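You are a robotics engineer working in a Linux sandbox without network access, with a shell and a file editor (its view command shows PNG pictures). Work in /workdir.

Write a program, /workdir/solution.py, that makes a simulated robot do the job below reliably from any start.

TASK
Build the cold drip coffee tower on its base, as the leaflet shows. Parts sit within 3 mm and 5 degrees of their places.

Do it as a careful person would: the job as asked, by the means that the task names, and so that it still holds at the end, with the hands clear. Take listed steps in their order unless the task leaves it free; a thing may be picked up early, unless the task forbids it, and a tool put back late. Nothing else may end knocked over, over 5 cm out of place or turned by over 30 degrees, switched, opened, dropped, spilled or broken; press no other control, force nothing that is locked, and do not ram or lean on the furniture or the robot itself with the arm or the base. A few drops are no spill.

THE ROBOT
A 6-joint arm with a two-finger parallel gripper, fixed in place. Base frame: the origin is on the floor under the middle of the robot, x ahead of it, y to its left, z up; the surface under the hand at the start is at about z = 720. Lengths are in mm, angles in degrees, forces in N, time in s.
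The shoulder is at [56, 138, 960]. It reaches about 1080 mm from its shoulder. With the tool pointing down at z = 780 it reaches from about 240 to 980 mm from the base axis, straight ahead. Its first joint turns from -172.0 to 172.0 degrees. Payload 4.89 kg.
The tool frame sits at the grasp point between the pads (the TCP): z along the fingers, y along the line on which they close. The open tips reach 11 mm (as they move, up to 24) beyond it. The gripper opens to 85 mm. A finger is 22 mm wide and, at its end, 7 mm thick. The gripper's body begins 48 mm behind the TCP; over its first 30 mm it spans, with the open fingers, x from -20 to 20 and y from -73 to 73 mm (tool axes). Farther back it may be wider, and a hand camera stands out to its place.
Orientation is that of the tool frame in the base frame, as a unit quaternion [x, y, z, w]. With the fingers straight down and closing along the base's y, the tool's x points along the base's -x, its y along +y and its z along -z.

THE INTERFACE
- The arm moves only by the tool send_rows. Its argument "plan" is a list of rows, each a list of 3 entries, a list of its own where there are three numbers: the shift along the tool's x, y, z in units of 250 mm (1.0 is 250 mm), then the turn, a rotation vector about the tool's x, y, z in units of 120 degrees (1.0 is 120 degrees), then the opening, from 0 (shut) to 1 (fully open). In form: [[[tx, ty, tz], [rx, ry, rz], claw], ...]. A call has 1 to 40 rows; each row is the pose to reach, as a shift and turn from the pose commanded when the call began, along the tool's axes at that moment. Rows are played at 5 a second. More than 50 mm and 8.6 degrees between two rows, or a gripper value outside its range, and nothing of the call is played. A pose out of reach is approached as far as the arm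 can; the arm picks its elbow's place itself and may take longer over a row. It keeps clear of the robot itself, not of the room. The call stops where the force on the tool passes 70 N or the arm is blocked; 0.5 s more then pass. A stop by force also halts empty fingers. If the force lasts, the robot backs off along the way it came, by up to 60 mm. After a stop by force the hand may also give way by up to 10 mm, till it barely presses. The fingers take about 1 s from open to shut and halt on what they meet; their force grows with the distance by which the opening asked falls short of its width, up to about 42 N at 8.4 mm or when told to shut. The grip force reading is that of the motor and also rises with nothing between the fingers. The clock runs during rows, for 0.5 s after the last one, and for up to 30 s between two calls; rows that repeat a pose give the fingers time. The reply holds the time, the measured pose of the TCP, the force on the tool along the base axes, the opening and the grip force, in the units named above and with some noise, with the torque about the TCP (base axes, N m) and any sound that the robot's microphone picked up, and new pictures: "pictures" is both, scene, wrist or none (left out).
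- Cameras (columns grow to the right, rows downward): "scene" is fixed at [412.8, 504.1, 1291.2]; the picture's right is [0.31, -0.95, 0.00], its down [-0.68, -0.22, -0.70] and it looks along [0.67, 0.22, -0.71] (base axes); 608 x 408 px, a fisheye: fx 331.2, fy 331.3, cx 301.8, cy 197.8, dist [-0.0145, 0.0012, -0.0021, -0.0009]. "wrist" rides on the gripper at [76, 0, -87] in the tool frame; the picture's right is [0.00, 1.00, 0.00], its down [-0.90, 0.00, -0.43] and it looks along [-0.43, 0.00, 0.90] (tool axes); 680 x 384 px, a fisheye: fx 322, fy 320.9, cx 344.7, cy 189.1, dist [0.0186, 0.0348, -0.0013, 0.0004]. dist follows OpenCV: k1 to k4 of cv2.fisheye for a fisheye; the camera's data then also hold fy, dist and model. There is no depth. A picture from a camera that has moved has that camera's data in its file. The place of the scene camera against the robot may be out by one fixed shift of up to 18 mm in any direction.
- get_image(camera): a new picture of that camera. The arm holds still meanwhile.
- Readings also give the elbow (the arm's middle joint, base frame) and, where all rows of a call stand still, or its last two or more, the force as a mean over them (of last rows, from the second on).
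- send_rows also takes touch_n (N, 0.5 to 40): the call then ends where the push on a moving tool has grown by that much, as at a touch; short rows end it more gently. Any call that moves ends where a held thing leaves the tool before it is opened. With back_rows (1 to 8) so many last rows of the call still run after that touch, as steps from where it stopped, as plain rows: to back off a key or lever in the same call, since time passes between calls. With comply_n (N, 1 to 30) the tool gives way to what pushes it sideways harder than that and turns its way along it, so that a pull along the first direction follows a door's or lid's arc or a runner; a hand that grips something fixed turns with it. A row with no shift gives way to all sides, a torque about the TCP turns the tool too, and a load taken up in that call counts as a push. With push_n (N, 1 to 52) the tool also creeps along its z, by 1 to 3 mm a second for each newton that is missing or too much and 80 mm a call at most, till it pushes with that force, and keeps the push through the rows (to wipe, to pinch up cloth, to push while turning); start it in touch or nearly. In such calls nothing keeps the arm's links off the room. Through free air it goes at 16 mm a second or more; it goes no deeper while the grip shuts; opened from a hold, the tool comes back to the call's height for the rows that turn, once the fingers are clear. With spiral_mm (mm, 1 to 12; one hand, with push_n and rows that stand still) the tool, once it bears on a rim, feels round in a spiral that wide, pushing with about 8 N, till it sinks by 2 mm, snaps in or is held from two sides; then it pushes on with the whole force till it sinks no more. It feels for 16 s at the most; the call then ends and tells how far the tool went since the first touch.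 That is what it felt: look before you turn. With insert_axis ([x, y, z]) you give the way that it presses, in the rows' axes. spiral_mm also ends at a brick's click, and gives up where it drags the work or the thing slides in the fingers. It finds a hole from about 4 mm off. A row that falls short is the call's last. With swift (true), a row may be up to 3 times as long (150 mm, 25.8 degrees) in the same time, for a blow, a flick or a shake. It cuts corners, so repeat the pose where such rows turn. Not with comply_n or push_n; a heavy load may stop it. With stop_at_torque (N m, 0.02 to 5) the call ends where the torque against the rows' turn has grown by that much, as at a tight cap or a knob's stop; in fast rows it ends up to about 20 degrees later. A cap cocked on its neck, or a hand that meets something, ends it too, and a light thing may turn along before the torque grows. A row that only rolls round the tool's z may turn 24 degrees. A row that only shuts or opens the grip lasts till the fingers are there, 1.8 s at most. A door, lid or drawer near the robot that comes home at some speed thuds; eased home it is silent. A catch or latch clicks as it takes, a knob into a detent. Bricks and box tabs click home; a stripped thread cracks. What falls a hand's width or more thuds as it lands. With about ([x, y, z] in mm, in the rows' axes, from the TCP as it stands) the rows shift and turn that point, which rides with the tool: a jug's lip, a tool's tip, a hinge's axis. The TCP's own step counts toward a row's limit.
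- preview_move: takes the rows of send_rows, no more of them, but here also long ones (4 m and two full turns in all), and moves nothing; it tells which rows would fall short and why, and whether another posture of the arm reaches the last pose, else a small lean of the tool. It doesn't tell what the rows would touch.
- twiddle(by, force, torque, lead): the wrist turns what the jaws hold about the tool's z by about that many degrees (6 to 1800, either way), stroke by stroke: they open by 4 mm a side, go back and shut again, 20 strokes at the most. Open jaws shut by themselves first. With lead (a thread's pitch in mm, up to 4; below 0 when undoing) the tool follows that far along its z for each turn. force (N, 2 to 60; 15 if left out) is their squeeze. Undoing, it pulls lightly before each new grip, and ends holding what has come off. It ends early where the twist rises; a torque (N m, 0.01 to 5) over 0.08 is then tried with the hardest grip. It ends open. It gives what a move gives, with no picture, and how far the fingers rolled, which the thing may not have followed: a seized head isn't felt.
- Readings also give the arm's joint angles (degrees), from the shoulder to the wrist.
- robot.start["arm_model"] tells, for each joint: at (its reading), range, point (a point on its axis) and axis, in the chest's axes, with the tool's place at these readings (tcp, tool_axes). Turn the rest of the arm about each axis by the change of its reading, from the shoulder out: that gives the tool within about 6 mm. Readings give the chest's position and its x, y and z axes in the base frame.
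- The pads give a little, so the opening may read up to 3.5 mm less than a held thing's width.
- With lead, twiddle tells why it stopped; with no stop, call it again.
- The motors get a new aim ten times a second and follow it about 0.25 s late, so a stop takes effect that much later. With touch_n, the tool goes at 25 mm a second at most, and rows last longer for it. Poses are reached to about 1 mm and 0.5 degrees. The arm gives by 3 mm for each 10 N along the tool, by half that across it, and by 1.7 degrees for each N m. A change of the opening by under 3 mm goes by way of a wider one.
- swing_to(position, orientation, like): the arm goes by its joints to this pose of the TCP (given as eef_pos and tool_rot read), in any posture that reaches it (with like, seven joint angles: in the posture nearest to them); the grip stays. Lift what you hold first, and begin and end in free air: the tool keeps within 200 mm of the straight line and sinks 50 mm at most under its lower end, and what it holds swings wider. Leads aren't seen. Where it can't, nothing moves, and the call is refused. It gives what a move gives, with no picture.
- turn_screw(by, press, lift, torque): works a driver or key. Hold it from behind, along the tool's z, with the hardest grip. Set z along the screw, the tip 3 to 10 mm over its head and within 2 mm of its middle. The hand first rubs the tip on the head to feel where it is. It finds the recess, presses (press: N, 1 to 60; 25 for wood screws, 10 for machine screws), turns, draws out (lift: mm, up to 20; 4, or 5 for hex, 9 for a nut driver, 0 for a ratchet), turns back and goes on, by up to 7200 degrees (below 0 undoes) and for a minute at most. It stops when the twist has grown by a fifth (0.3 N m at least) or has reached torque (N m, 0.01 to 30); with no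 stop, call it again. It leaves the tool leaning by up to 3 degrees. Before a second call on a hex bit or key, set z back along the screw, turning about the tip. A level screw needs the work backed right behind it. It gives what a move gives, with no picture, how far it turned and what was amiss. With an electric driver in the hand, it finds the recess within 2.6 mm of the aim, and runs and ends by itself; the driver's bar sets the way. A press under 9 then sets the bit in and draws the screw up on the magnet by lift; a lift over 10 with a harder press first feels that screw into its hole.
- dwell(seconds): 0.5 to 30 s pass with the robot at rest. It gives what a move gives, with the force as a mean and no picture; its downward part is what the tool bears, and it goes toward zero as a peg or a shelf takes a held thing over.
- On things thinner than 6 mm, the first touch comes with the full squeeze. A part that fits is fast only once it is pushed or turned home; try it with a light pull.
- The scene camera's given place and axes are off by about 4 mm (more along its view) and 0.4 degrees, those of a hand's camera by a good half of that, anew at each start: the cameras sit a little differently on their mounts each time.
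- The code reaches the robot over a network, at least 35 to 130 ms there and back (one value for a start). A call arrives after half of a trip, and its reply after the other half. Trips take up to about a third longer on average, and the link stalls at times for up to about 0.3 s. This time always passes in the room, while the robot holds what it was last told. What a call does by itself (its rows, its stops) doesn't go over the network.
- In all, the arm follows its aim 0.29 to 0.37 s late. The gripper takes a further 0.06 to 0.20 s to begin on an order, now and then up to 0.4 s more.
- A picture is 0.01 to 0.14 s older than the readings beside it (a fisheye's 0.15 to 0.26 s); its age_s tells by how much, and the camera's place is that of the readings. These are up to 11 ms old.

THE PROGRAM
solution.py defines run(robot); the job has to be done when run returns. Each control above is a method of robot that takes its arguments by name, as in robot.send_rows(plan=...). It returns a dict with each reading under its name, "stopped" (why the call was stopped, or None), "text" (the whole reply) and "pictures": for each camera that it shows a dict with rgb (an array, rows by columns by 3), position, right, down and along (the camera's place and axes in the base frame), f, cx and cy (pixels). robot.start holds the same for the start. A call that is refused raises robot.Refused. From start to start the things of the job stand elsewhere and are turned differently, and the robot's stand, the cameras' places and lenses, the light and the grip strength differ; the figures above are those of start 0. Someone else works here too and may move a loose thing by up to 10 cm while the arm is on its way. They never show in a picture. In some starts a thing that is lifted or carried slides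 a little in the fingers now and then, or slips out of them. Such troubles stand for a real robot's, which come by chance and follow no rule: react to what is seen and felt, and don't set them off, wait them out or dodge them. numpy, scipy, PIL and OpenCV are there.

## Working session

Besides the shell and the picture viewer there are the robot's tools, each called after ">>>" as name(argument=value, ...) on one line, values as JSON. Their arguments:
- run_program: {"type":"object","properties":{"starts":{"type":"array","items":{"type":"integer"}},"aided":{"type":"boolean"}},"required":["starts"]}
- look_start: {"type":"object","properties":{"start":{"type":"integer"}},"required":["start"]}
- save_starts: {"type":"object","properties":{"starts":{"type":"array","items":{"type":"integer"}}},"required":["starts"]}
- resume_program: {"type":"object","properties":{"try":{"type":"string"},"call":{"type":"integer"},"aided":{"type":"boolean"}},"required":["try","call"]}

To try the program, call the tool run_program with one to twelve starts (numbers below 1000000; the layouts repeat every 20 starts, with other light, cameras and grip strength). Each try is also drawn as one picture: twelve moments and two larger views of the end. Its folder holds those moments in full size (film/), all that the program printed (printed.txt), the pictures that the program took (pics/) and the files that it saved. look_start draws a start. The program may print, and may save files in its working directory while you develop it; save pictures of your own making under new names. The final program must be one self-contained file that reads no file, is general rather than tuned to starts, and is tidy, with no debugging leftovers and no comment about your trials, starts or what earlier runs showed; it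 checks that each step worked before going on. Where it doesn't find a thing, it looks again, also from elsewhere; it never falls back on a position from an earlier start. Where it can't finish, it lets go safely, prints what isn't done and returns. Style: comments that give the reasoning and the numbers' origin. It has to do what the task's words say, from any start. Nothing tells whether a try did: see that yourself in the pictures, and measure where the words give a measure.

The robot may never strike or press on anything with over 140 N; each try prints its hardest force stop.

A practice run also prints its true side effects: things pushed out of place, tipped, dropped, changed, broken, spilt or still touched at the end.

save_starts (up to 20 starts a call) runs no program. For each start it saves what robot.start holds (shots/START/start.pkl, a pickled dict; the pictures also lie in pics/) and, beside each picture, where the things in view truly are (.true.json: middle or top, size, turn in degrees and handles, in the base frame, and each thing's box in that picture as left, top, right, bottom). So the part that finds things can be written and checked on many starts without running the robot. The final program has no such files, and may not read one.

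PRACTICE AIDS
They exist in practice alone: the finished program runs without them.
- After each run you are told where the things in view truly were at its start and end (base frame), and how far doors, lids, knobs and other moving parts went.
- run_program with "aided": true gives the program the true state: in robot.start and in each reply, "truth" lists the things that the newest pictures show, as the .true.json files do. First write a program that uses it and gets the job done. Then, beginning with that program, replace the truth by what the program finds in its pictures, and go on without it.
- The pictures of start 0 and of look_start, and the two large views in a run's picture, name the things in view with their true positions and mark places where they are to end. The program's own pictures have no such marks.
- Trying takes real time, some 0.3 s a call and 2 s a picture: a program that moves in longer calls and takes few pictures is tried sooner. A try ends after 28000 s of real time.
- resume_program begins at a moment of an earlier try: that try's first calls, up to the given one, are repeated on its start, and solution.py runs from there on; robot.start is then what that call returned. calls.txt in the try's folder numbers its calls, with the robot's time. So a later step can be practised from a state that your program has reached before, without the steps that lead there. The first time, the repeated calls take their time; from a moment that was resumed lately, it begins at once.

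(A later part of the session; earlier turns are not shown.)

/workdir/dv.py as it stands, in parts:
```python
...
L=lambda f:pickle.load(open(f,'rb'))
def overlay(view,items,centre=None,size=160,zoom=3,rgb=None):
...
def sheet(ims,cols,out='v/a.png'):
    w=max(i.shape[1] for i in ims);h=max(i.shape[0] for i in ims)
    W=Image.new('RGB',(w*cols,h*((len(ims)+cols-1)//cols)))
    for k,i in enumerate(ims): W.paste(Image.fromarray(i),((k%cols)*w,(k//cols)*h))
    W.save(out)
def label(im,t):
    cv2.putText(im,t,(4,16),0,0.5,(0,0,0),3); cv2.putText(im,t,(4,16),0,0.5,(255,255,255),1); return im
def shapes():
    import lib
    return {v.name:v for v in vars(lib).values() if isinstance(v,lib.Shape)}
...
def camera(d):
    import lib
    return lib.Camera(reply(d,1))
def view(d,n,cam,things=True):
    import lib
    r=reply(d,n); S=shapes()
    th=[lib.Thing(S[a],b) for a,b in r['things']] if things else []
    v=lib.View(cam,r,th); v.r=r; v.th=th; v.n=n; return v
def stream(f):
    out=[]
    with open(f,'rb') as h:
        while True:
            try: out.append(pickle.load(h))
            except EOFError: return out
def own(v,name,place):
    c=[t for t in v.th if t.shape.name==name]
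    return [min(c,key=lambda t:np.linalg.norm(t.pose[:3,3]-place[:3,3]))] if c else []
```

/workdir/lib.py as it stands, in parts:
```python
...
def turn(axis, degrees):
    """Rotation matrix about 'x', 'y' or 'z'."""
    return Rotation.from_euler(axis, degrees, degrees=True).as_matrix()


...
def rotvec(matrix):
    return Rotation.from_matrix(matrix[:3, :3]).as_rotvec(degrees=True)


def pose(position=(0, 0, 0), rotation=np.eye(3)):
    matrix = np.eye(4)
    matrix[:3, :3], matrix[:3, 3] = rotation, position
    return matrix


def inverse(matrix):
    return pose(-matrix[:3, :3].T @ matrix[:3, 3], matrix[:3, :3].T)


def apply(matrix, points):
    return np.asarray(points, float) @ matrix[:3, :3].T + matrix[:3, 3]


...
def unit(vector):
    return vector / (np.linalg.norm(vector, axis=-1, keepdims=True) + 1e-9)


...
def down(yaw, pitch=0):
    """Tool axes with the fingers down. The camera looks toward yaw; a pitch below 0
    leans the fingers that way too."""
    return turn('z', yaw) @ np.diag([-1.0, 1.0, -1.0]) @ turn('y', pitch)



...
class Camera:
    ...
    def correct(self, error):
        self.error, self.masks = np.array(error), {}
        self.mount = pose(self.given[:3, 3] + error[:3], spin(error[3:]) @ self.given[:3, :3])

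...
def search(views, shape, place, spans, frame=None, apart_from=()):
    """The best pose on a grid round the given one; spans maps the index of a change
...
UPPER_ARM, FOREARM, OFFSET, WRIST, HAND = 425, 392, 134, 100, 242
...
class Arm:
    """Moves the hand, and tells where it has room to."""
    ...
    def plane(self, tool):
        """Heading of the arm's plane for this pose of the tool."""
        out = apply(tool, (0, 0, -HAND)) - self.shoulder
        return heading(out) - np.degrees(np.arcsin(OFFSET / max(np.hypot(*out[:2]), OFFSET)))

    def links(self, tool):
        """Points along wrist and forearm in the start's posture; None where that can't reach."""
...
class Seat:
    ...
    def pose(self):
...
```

View /workdir/runs/010_start48/film.png

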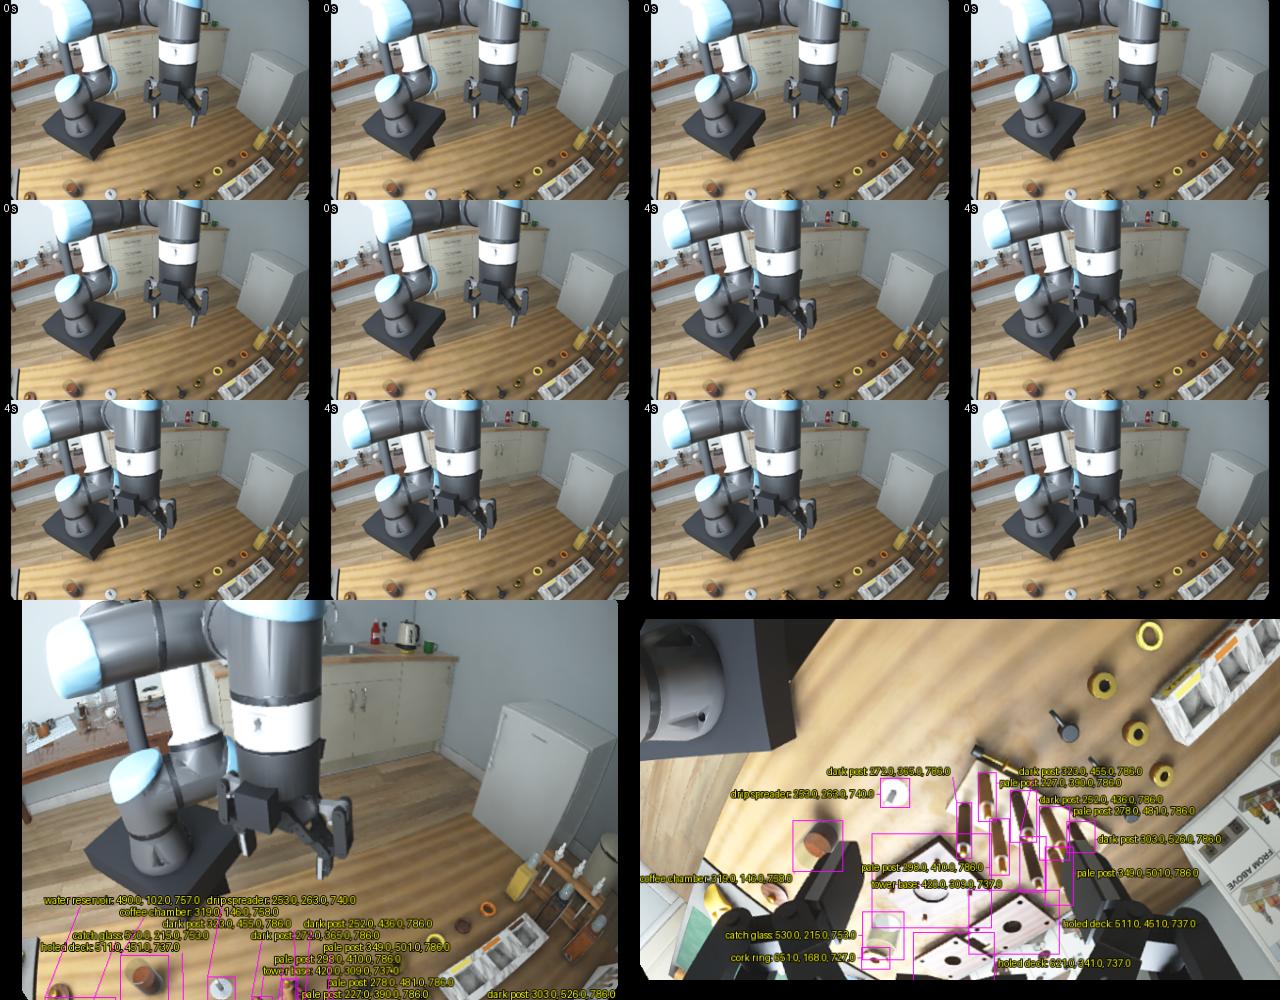

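```bash
cd /workdir && cat lib.py > solution.py && cat >> solution.py <<'E'
import re
def run(robot):
    arm=Arm(robot); out=[]
    def probe(poses):
        ms=[inverse(arm.aim)@p for p in poses]
        t=robot.preview_move(plan=[[(m[:3,3]/250).tolist(),(rotvec(m)/120).tolist(),1] for m in ms])['text']
        m=re.search(r'row (\d+)',t)
        return (int(m.group(1)) if m else None),t
    seen=set()
    for z,yaw,pitch in ((760,0,0),(860,0,0),(1020,0,0),(1150,0,0),(800,0,35),(800,0,-35),(1020,0,10),(800,120,0),(800,-120,0)):
        row=[]
        for az in (-15,10,30,45,60,75,90):
            P=[pose((60,0,z)+turn('z',az)@(r,0,0),down(az+yaw,pitch)) for r in range(560,160,-10)]
            k,t=probe(P)
            if k is None: row.append('-'); continue
            ok=[i for i,p in enumerate(P) if arm.links(p) is not None]
            why=re.search(r'row \d+: ([^;]*)',t); why=why.group(1) if why else t[:80]; seen.add(why)
            row.append(f"{570-10*k}{'b' if 'body' in why else '?'}/{560-10*max(ok) if ok else ''}")
        print(z,yaw,pitch,row)
    print(seen)
E
```

```text
(no output)
```

>>> run_program(starts=[0])

```text
start 0: the program ran to its end; ended at 9 s after 63 calls; force stops 0; side effects: none; picture: runs/011_start0/film.png
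truly, at the start (base frame, mm): tower base middle [628.0, 375.0, 737.0], turned -37.0 degrees; pale post middle [415.0, 553.0, 786.0], turned -53.0 degrees; pale post middle [488.0, 544.0, 786.0], turned -53.0 degrees; pale post middle [498.0, 617.0, 786.0], turned -53.0 degrees; pale post middle [571.0, 607.0, 786.0], turned -53.0 degrees; holed deck middle [678.0, 532.0, 737.0], turned -44.0 degrees; dark post middle [447.0, 512.0, 786.0], turned -53.0 degrees; dark post middle [457.0, 585.0, 786.0], turned -53.0 degrees; dark post middle [529.0, 575.0, 786.0], turned -53.0 degrees; dark post middle [539.0, 648.0, 786.0], turned -53.0 degrees; holed deck middle [790.0, 423.0, 737.0], turned -44.0 degrees; catch glass middle [859.0, 235.0, 753.0], turned -143.0 degrees; cork ring middle [732.0, 255.0, 727.0], turned -16.0 degrees; coffee chamber middle [423.0, 340.0, 758.0], turned 53.0 degrees; drip spreader middle [562.0, 492.0, 740.0], turned 39.0 degrees; water reservoir middle [652.0, 153.0, 757.0], turned 75.0 degrees
truly, at the end (base frame, mm): tower base middle [628.0, 375.0, 737.0], turned -37.0 degrees; pale post middle [415.0, 553.0, 786.0], turned -53.0 degrees; pale post middle [488.0, 544.0, 786.0], turned -53.0 degrees; pale post middle [498.0, 617.0, 786.0], turned -53.0 degrees; pale post middle [571.0, 607.0, 786.0], turned -53.0 degrees; holed deck middle [678.0, 532.0, 737.0], turned -44.0 degrees; dark post middle [447.0, 512.0, 786.0], turned -53.0 degrees; dark post middle [457.0, 585.0, 786.0], turned -53.0 degrees; dark post middle [529.0, 575.0, 786.0], turned -53.0 degrees; dark post middle [539.0, 648.0, 786.0], turned -53.0 degrees; holed deck middle [790.0, 423.0, 737.0], turned -44.0 degrees; catch glass middle [859.0, 235.0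, 753.0], turned -143.0 degrees; cork ring middle [732.0, 255.0, 727.0], turned -16.0 degrees; coffee chamber middle [423.0, 340.0, 758.0], turned 53.0 degrees; drip spreader middle [562.0, 492.0, 740.0], turned 39.0 degrees; water reservoir middle [652.0, 153.0, 757.0], turned 75.0 degrees
760 0 0 ['270b/320', '270b/320', '270b/320', '270b/320', '270b/320', '270b/320', '270b/320']
860 0 0 ['200b/270', '200b/270', '200b/270', '200b/270', '200b/270', '290b/270', '290b/270']
1020 0 0 ['170b/240', '170b/240', '170b/240', '170b/230', '360b/230', '380b/230', '370b/230']
1150 0 0 ['-', '-', '-', '-', '370b/230', '390b/230', '390b/230']
800 0 35 ['-', '-', '-', '-', '-', '-', '-']
800 0 -35 ['400b/450', '400b/450', '400b/450', '400b/450', '400b/450', '400b/450', '400b/450']
1020 0 10 ['-', '-', '-', '-', '320b/190', '340b/190', '330b/190']
800 120 0 ['260b/310', '260b/310', '260b/310', '260b/310', '260b/310', '560?/310', '560?/310']
800 -120 0 ['260b/310', '260b/310', '260b/310', '260b/310', '260b/310', '260b/310', '260b/310']
{"the arm would meet the robot's body", 'joint 6 at its end (1 is at the shoulder)'}
```

```bash
cd /workdir && cat > t5.py <<'E'
from lib import *
from dv import *
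class R: start=L('shots/0/start.pkl')
a=Arm(R)
def elbow(z,pitch,az,r):
    tool=pose((60,0,z)+turn('z',az)@(r,0,0),down(az,pitch))
    wrist, left = apply(tool, (0, 0, -HAND)), turn('z', a.plane(tool))[:, 1]
    span = wrist + WRIST * unit(np.cross(left, tool[:3, 2])) - OFFSET * left - a.shoulder; length = np.linalg.norm(span)
    along = (UPPER_ARM ** 2 - FOREARM ** 2 + length ** 2) / (2 * length)
    e = along * unit(span) + np.sqrt(UPPER_ARM ** 2 - along ** 2) * np.cross(unit(span), left)
    return a.plane(tool), e@turn('z',a.plane(tool))[:,0], a.shoulder+e, a.shoulder+e+138*left
for c in [(860,0,75,295),(860,0,90,295),(1020,0,60,365),(1020,0,75,385),(1020,0,90,375),(1150,0,60,375),(1150,0,75,395),(1150,0,90,395),(1020,10,60,325),(1020,10,75,345),(1020,0,45,300),(1020,0,45,260),(1020,0,45,230),(860,0,60,260),(860,0,60,220),(860,0,54,326),(950,0,54,326)]: print(c,*elbow(*c))
E
python3 t5.py
```

```text
(860, 0, 75, 295) 48.01491397024509 -127.49636343525434 [ -25.19  -94.87 1365.33] [-127.77   -2.56 1365.33]
(860, 0, 90, 295) 63.013445794848245 -127.45039039221238 [   2.27 -113.67 1365.34] [-120.71  -51.05 1365.34]
(1020, 0, 60, 365) 38.48539804890223 -139.66294909166515 [ -49.22  -87.01 1361.3 ] [-135.1    21.01 1361.3 ]
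(1020, 0, 75, 385) 54.65392077069325 -116.1933052735793 [  -7.12  -94.88 1368.71] [-119.68  -15.04 1368.71]
(1020, 0, 90, 375) 69.08460257194862 -127.81648968016346 [  14.47 -119.49 1365.22] [-114.44  -70.23 1365.22]
(1150, 0, 60, 375) 39.08649322845613 -140.49231399974138 [ -48.95  -88.68 1361.01] [-135.96   18.44 1361.01]
(1150, 0, 75, 395) 55.190852829533654 -119.59613233649647 [  -8.17  -98.3  1367.73] [-121.48  -19.52 1367.73]
(1150, 0, 90, 395) 70.18912343493551 -119.56556032126767 [  19.58 -112.59 1367.73] [-110.26  -65.82 1367.73]
(1020, 10, 60, 325) 38.609835705893616 -139.19123718792068 [ -48.67  -86.96 1361.46] [-134.78   20.88 1361.46]
(1020, 10, 75, 345) 54.764924434358605 -116.03477489397314 [  -6.84  -94.88 1368.75] [-119.56  -15.26 1368.75]
(1020, 0, 45, 300) 18.496991647707322 -218.5957059784061 [-147.2   -69.45 1324.37] [-190.98   61.42 1324.37]
(1020, 0, 45, 260) 14.008003211260053 -268.2198076969974 [-200.14  -65.02 1289.57] [-233.55   68.87 1289.57]
(1020, 0, 45, 230) 9.401003178244125 -305.0186167086118 [-240.82  -49.92 1255.85] [-263.36   86.22 1255.85]
(860, 0, 60, 260) 29.011786916954048 -187.70580498344182 [-104.05  -91.14 1341.2 ] [-170.98   29.55 1341.2 ]
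(860, 0, 60, 220) 22.519099258522417 -270.8488646369909 [-190.1  -103.83 1287.41] [-242.95   23.64 1287.41]
(860, 0, 54, 326) 29.75593528982639 -82.28248894868776 [ -11.33  -40.94 1376.86] [ -79.82   78.87 1376.86]
(950, 0, 54, 326) 29.75593528982639 -159.89583441149682 [ -78.71  -79.46 1353.67] [-147.2    40.35 1353.67]
```

```bash
cd /workdir && grep -v 'File\|~~\|self\.\|\^' runs/010_start41/log.txt | cut -c1-170 | tail -28 | head -14; echo; grep -v 'File\|~~\|self\.\|\^' runs/010_start44/log.txt | cut -c1-170 | tail -33 | head -28; cat > t6.py <<'E'
from lib import *
from dv import *
S=shapes(); ims=[]
for d,ns in (('runs/010_start41',(42,43,44)),('runs/010_start44',(28,29,33,84,85))):
    cam=camera(d); F=stream(d+'/fits.pkl')
    for n in ns:
        v=view(d,n,cam); cam.correct(v.r['error'])
        it=[(S[a],p,own(v,a,p)) for k,a,p,t in F if k==n]
        ims.append(label(overlay(v,it,size=260,zoom=1.9),f'{d[-2:]} v{n}'))
sheet(ims,4)
E
python3 t6.py
```

```text
[212 v42]  fit pale post 1 0.73 moved [-0.1 -0.1  0. ] tilt [-0.  -0.3] ERR [ 1.   0.5 -0. ] tilt 0
[212 v42]  fit pale post 2 0.76 moved [ 0.2 -0.   0. ] tilt [ 0.1 -0.4] ERR [ 1.   0.5 -0. ] tilt 0
[215 v42] grip 16.80 41.10 miss [ 1.  -0.5 -0.3] F [0.2, 0.2, 0.2]
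[219 v42] put 13.99 [60.  0.]
[221 v43] hold 0.54 [ 0.1  0.2 -0.5  0.3  1.   0. ] 0.60 [ 2.9  0.3 -4.9  0.3  0.   0. ] w 16.80 ERR [1.  0.8 0. ] tilt 1
[221 v43]  fit base 1 0.58 moved [0.9 0.4 0. ] tilt  ERR [2.1 0.2 0.5] tilt 0
[226 v44] hold 0.63 [-0.1  0.   0.1 -0.1  0.1 -0. ] 0.63 [-0.7  0.   0.6 -0.1  0.4 -0. ] w 16.80 ERR [-0.5 -0.9  4.2] tilt 1
[228 v44] down [0. 0.] short 16.52 off [-0.5 -0.4] F [-0.1, 0.8, -0.4] True
[231 v44] down [1.1 0. ] short 18.12 off [0.3 0.6] F [0.5, -0.6, 0.8] True
[234 v44] down [0.6 1. ] short 17.62 off [0.2 0.2] F [-0.3, -0.5, 0.2] True
[237 v44] down [-0.5  1. ] short 15.82 off [-0.9 -0.5] F [-0.2, 0.1, 0.2] True
[240 v44] down [-1.1  0. ] short 4.42 off [-0.2  0.2] F [-0.9, -0.2, 0.1] True
[243 v44] down [-0.6 -1. ] short 16.12 off [0.4 1.4] F [-0.8, 0.4, -0.6] True
[246 v44] down [ 0.6 -1. ] short 17.72 off [-0.9 -0.5] F [-0.5, 0.6, -1.4] True

[297 v80] take deck [679.  345.5 732. ] yaw,pitch [133.6 -16. ] open 55
[299 v81]  fit deck 1 0.79 moved [-0.6 -0.2  0. ] tilt  ERR [-0.6 -0.7  0. ] tilt 0
[301 v82]  fit deck 1 0.62 moved [-0.1  0.   0. ] tilt  ERR [-0.7 -0.7  0. ] tilt 0
[301 v82]  fit deck 2 0.73 moved [0.1 0.  0. ] tilt  ERR [-0.7 -0.7  0. ] tilt 0
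[304 v82] grip 39.60 36.00 miss [-0.1  0.2 -0.1] F [0.0, 1.1, -0.1]
[305 v82] put 21.76 [-36.4 -16. ]
[308 v83] hold 0.29 [-0.1  0.5  0.7 -0.5 -0.5 -0. ] 0.66 [ 0.  -0.2 -1.1 -0.7 -3.5  0. ] w 39.30 ERR [ 0.3  0.8 -0.1] tilt 4
[308 v83]  fit dark post 1 0.66 moved [-1.3 -0.6  0. ] tilt [0.1 0.1] ERR [-0.6 -0.2  0.5] tilt 0
[308 v83]  fit dark post 1 0.64 moved [-1.1 -0.8  0. ] tilt [0.1 0.2] ERR [ 0.6 -0.9  0.5] tilt 0
[308 v83]  fit dark post 1 0.00 moved [0. 0. 0.] tilt [ 0.6 -0.6] ERR [ 0.7 -0.  -0.5] tilt 0
[308 v83]  fit dark post 1 0.72 moved [-0.3 -0.6  0. ] tilt [-0.  -0.3] ERR [ 0.9 -0.2 -0.5] tilt 0
[310 v84] hold 0.68 [ 0.1 -0.  -0.1  0.3  0.2 -0. ] 0.70 [ 0.   0.1 -0.   0.4  0.1  0. ] w 39.30 ERR [-1.4  0.   2.5] tilt 1
[312 v84] down [0. 0.] short 2.66 off [-0.3  0.3] F [0.2, 0.5, -0.6] True
[315 v84] down [1.1 0. ] short 15.46 off [0.3 0.3] F [-0.5, 0.1, 0.3] True
[318 v84] down [0.6 1. ] short 2.26 off [0.1 0. ] F [-0.9, -0.7, 0.1] True
[321 v84] down [-0.5  1. ] short 2.46 off [-0.6  0.2] F [0.5, -0.1, -0.7] True
[324 v84] down [-1.1  0. ] short 2.56 off [0.3 0.6] F [0.9, 0.0, -0.4] True
[327 v84] down [-0.6 -1. ] short 15.36 off [-0.2 -0.4] F [0.7, -0.3, 0.7] True
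[330 v84] down [ 0.6 -1. ] short 15.66 off [-0.3  0.1] F [-0.6, -0.6, -0.3] True
[333 v84] down [2.2 0. ] short 15.66 off [-0.1 -0.2] F [0.0, 0.1, -0.8] True
[336 v84] down [1.1 1.9] short 15.46 off [ 0.5 -0. ] F [0.4, 0.3, -0.4] True
[339 v84] down [-1.1  1.9] short 2.26 off [-0.4 -0.1] F [-0.5, -1.3, 1.2] True
[342 v84] down [-2.2  0. ] short 2.26 off [0.5 0.4] F [-0.3, 0.6, 0.0] True
[345 v84] down [-1.1 -1.9] short 15.26 off [ 0.1 -0.5] F [0.4, 0.0, -0.6] True
[348 v84] down [ 1.1 -1.9] short 15.36 off [-0.   0.4] F [-0.2, -0.2, -0.9] True
[349 v84] SETBACK deck it does not go in
[349 v84] Traceback (most recent call last):
    try: real_run(Spy(robot))Traceback (most recent call last):
  File "/workdir/t6.py", line 7, in <module>
    v=view(d,n,cam); cam.correct(v.r['error'])
  File "/workdir/dv.py", line 34, in view
    r=reply(d,n); S=shapes()
  File "/workdir/dv.py", line 28, in reply
    r=L(f'{d}/v{n:03d}.pkl'); p=r['pictures']['wrist']; p['rgb']=cv2.imdecode(p['rgb'],cv2.IMREAD_COLOR); return r
  File "/workdir/dv.py", line 5, in <lambda>
    L=lambda f:pickle.load(open(f,'rb'))
                           ~~~~^^^^^^^^
FileNotFoundError: [Errno 2] No such file or directory: 'runs/010_start44/v085.pkl'
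```

View /workdir/v/a.png

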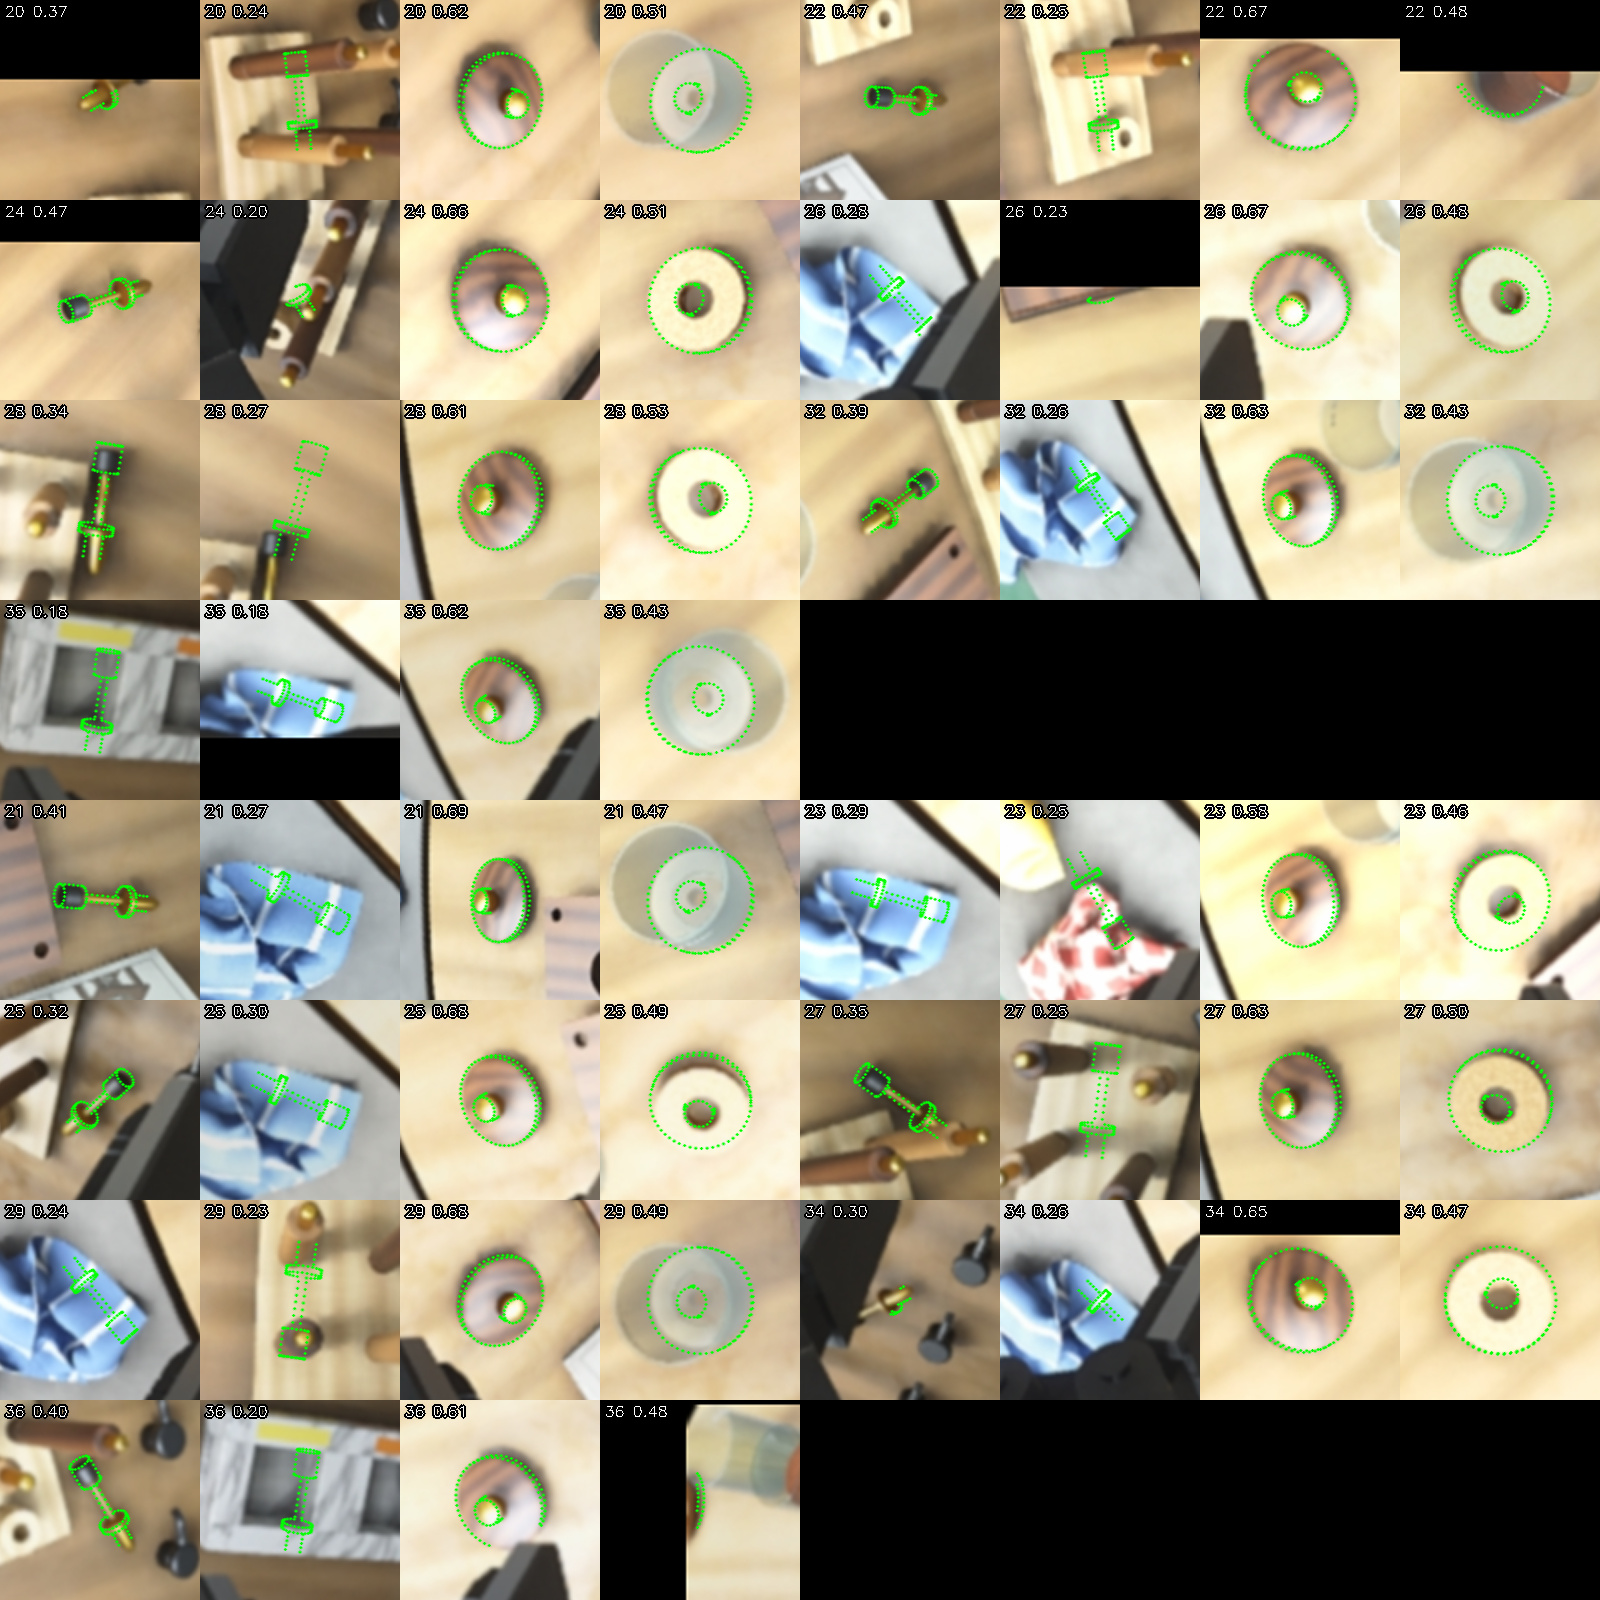

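```bash
cd /workdir && sed -i 's/(42,43,44)/(43,44)/; s/(28,29,33,84,85)/(18,28,63,84)/; s/size=260,zoom=1.9/centre=np.array([345,220]),size=320,zoom=1.7/; s/sheet(ims,4)/sheet(ims,3)/' t6.py && python3 t6.py
```

```text
(no output)
```

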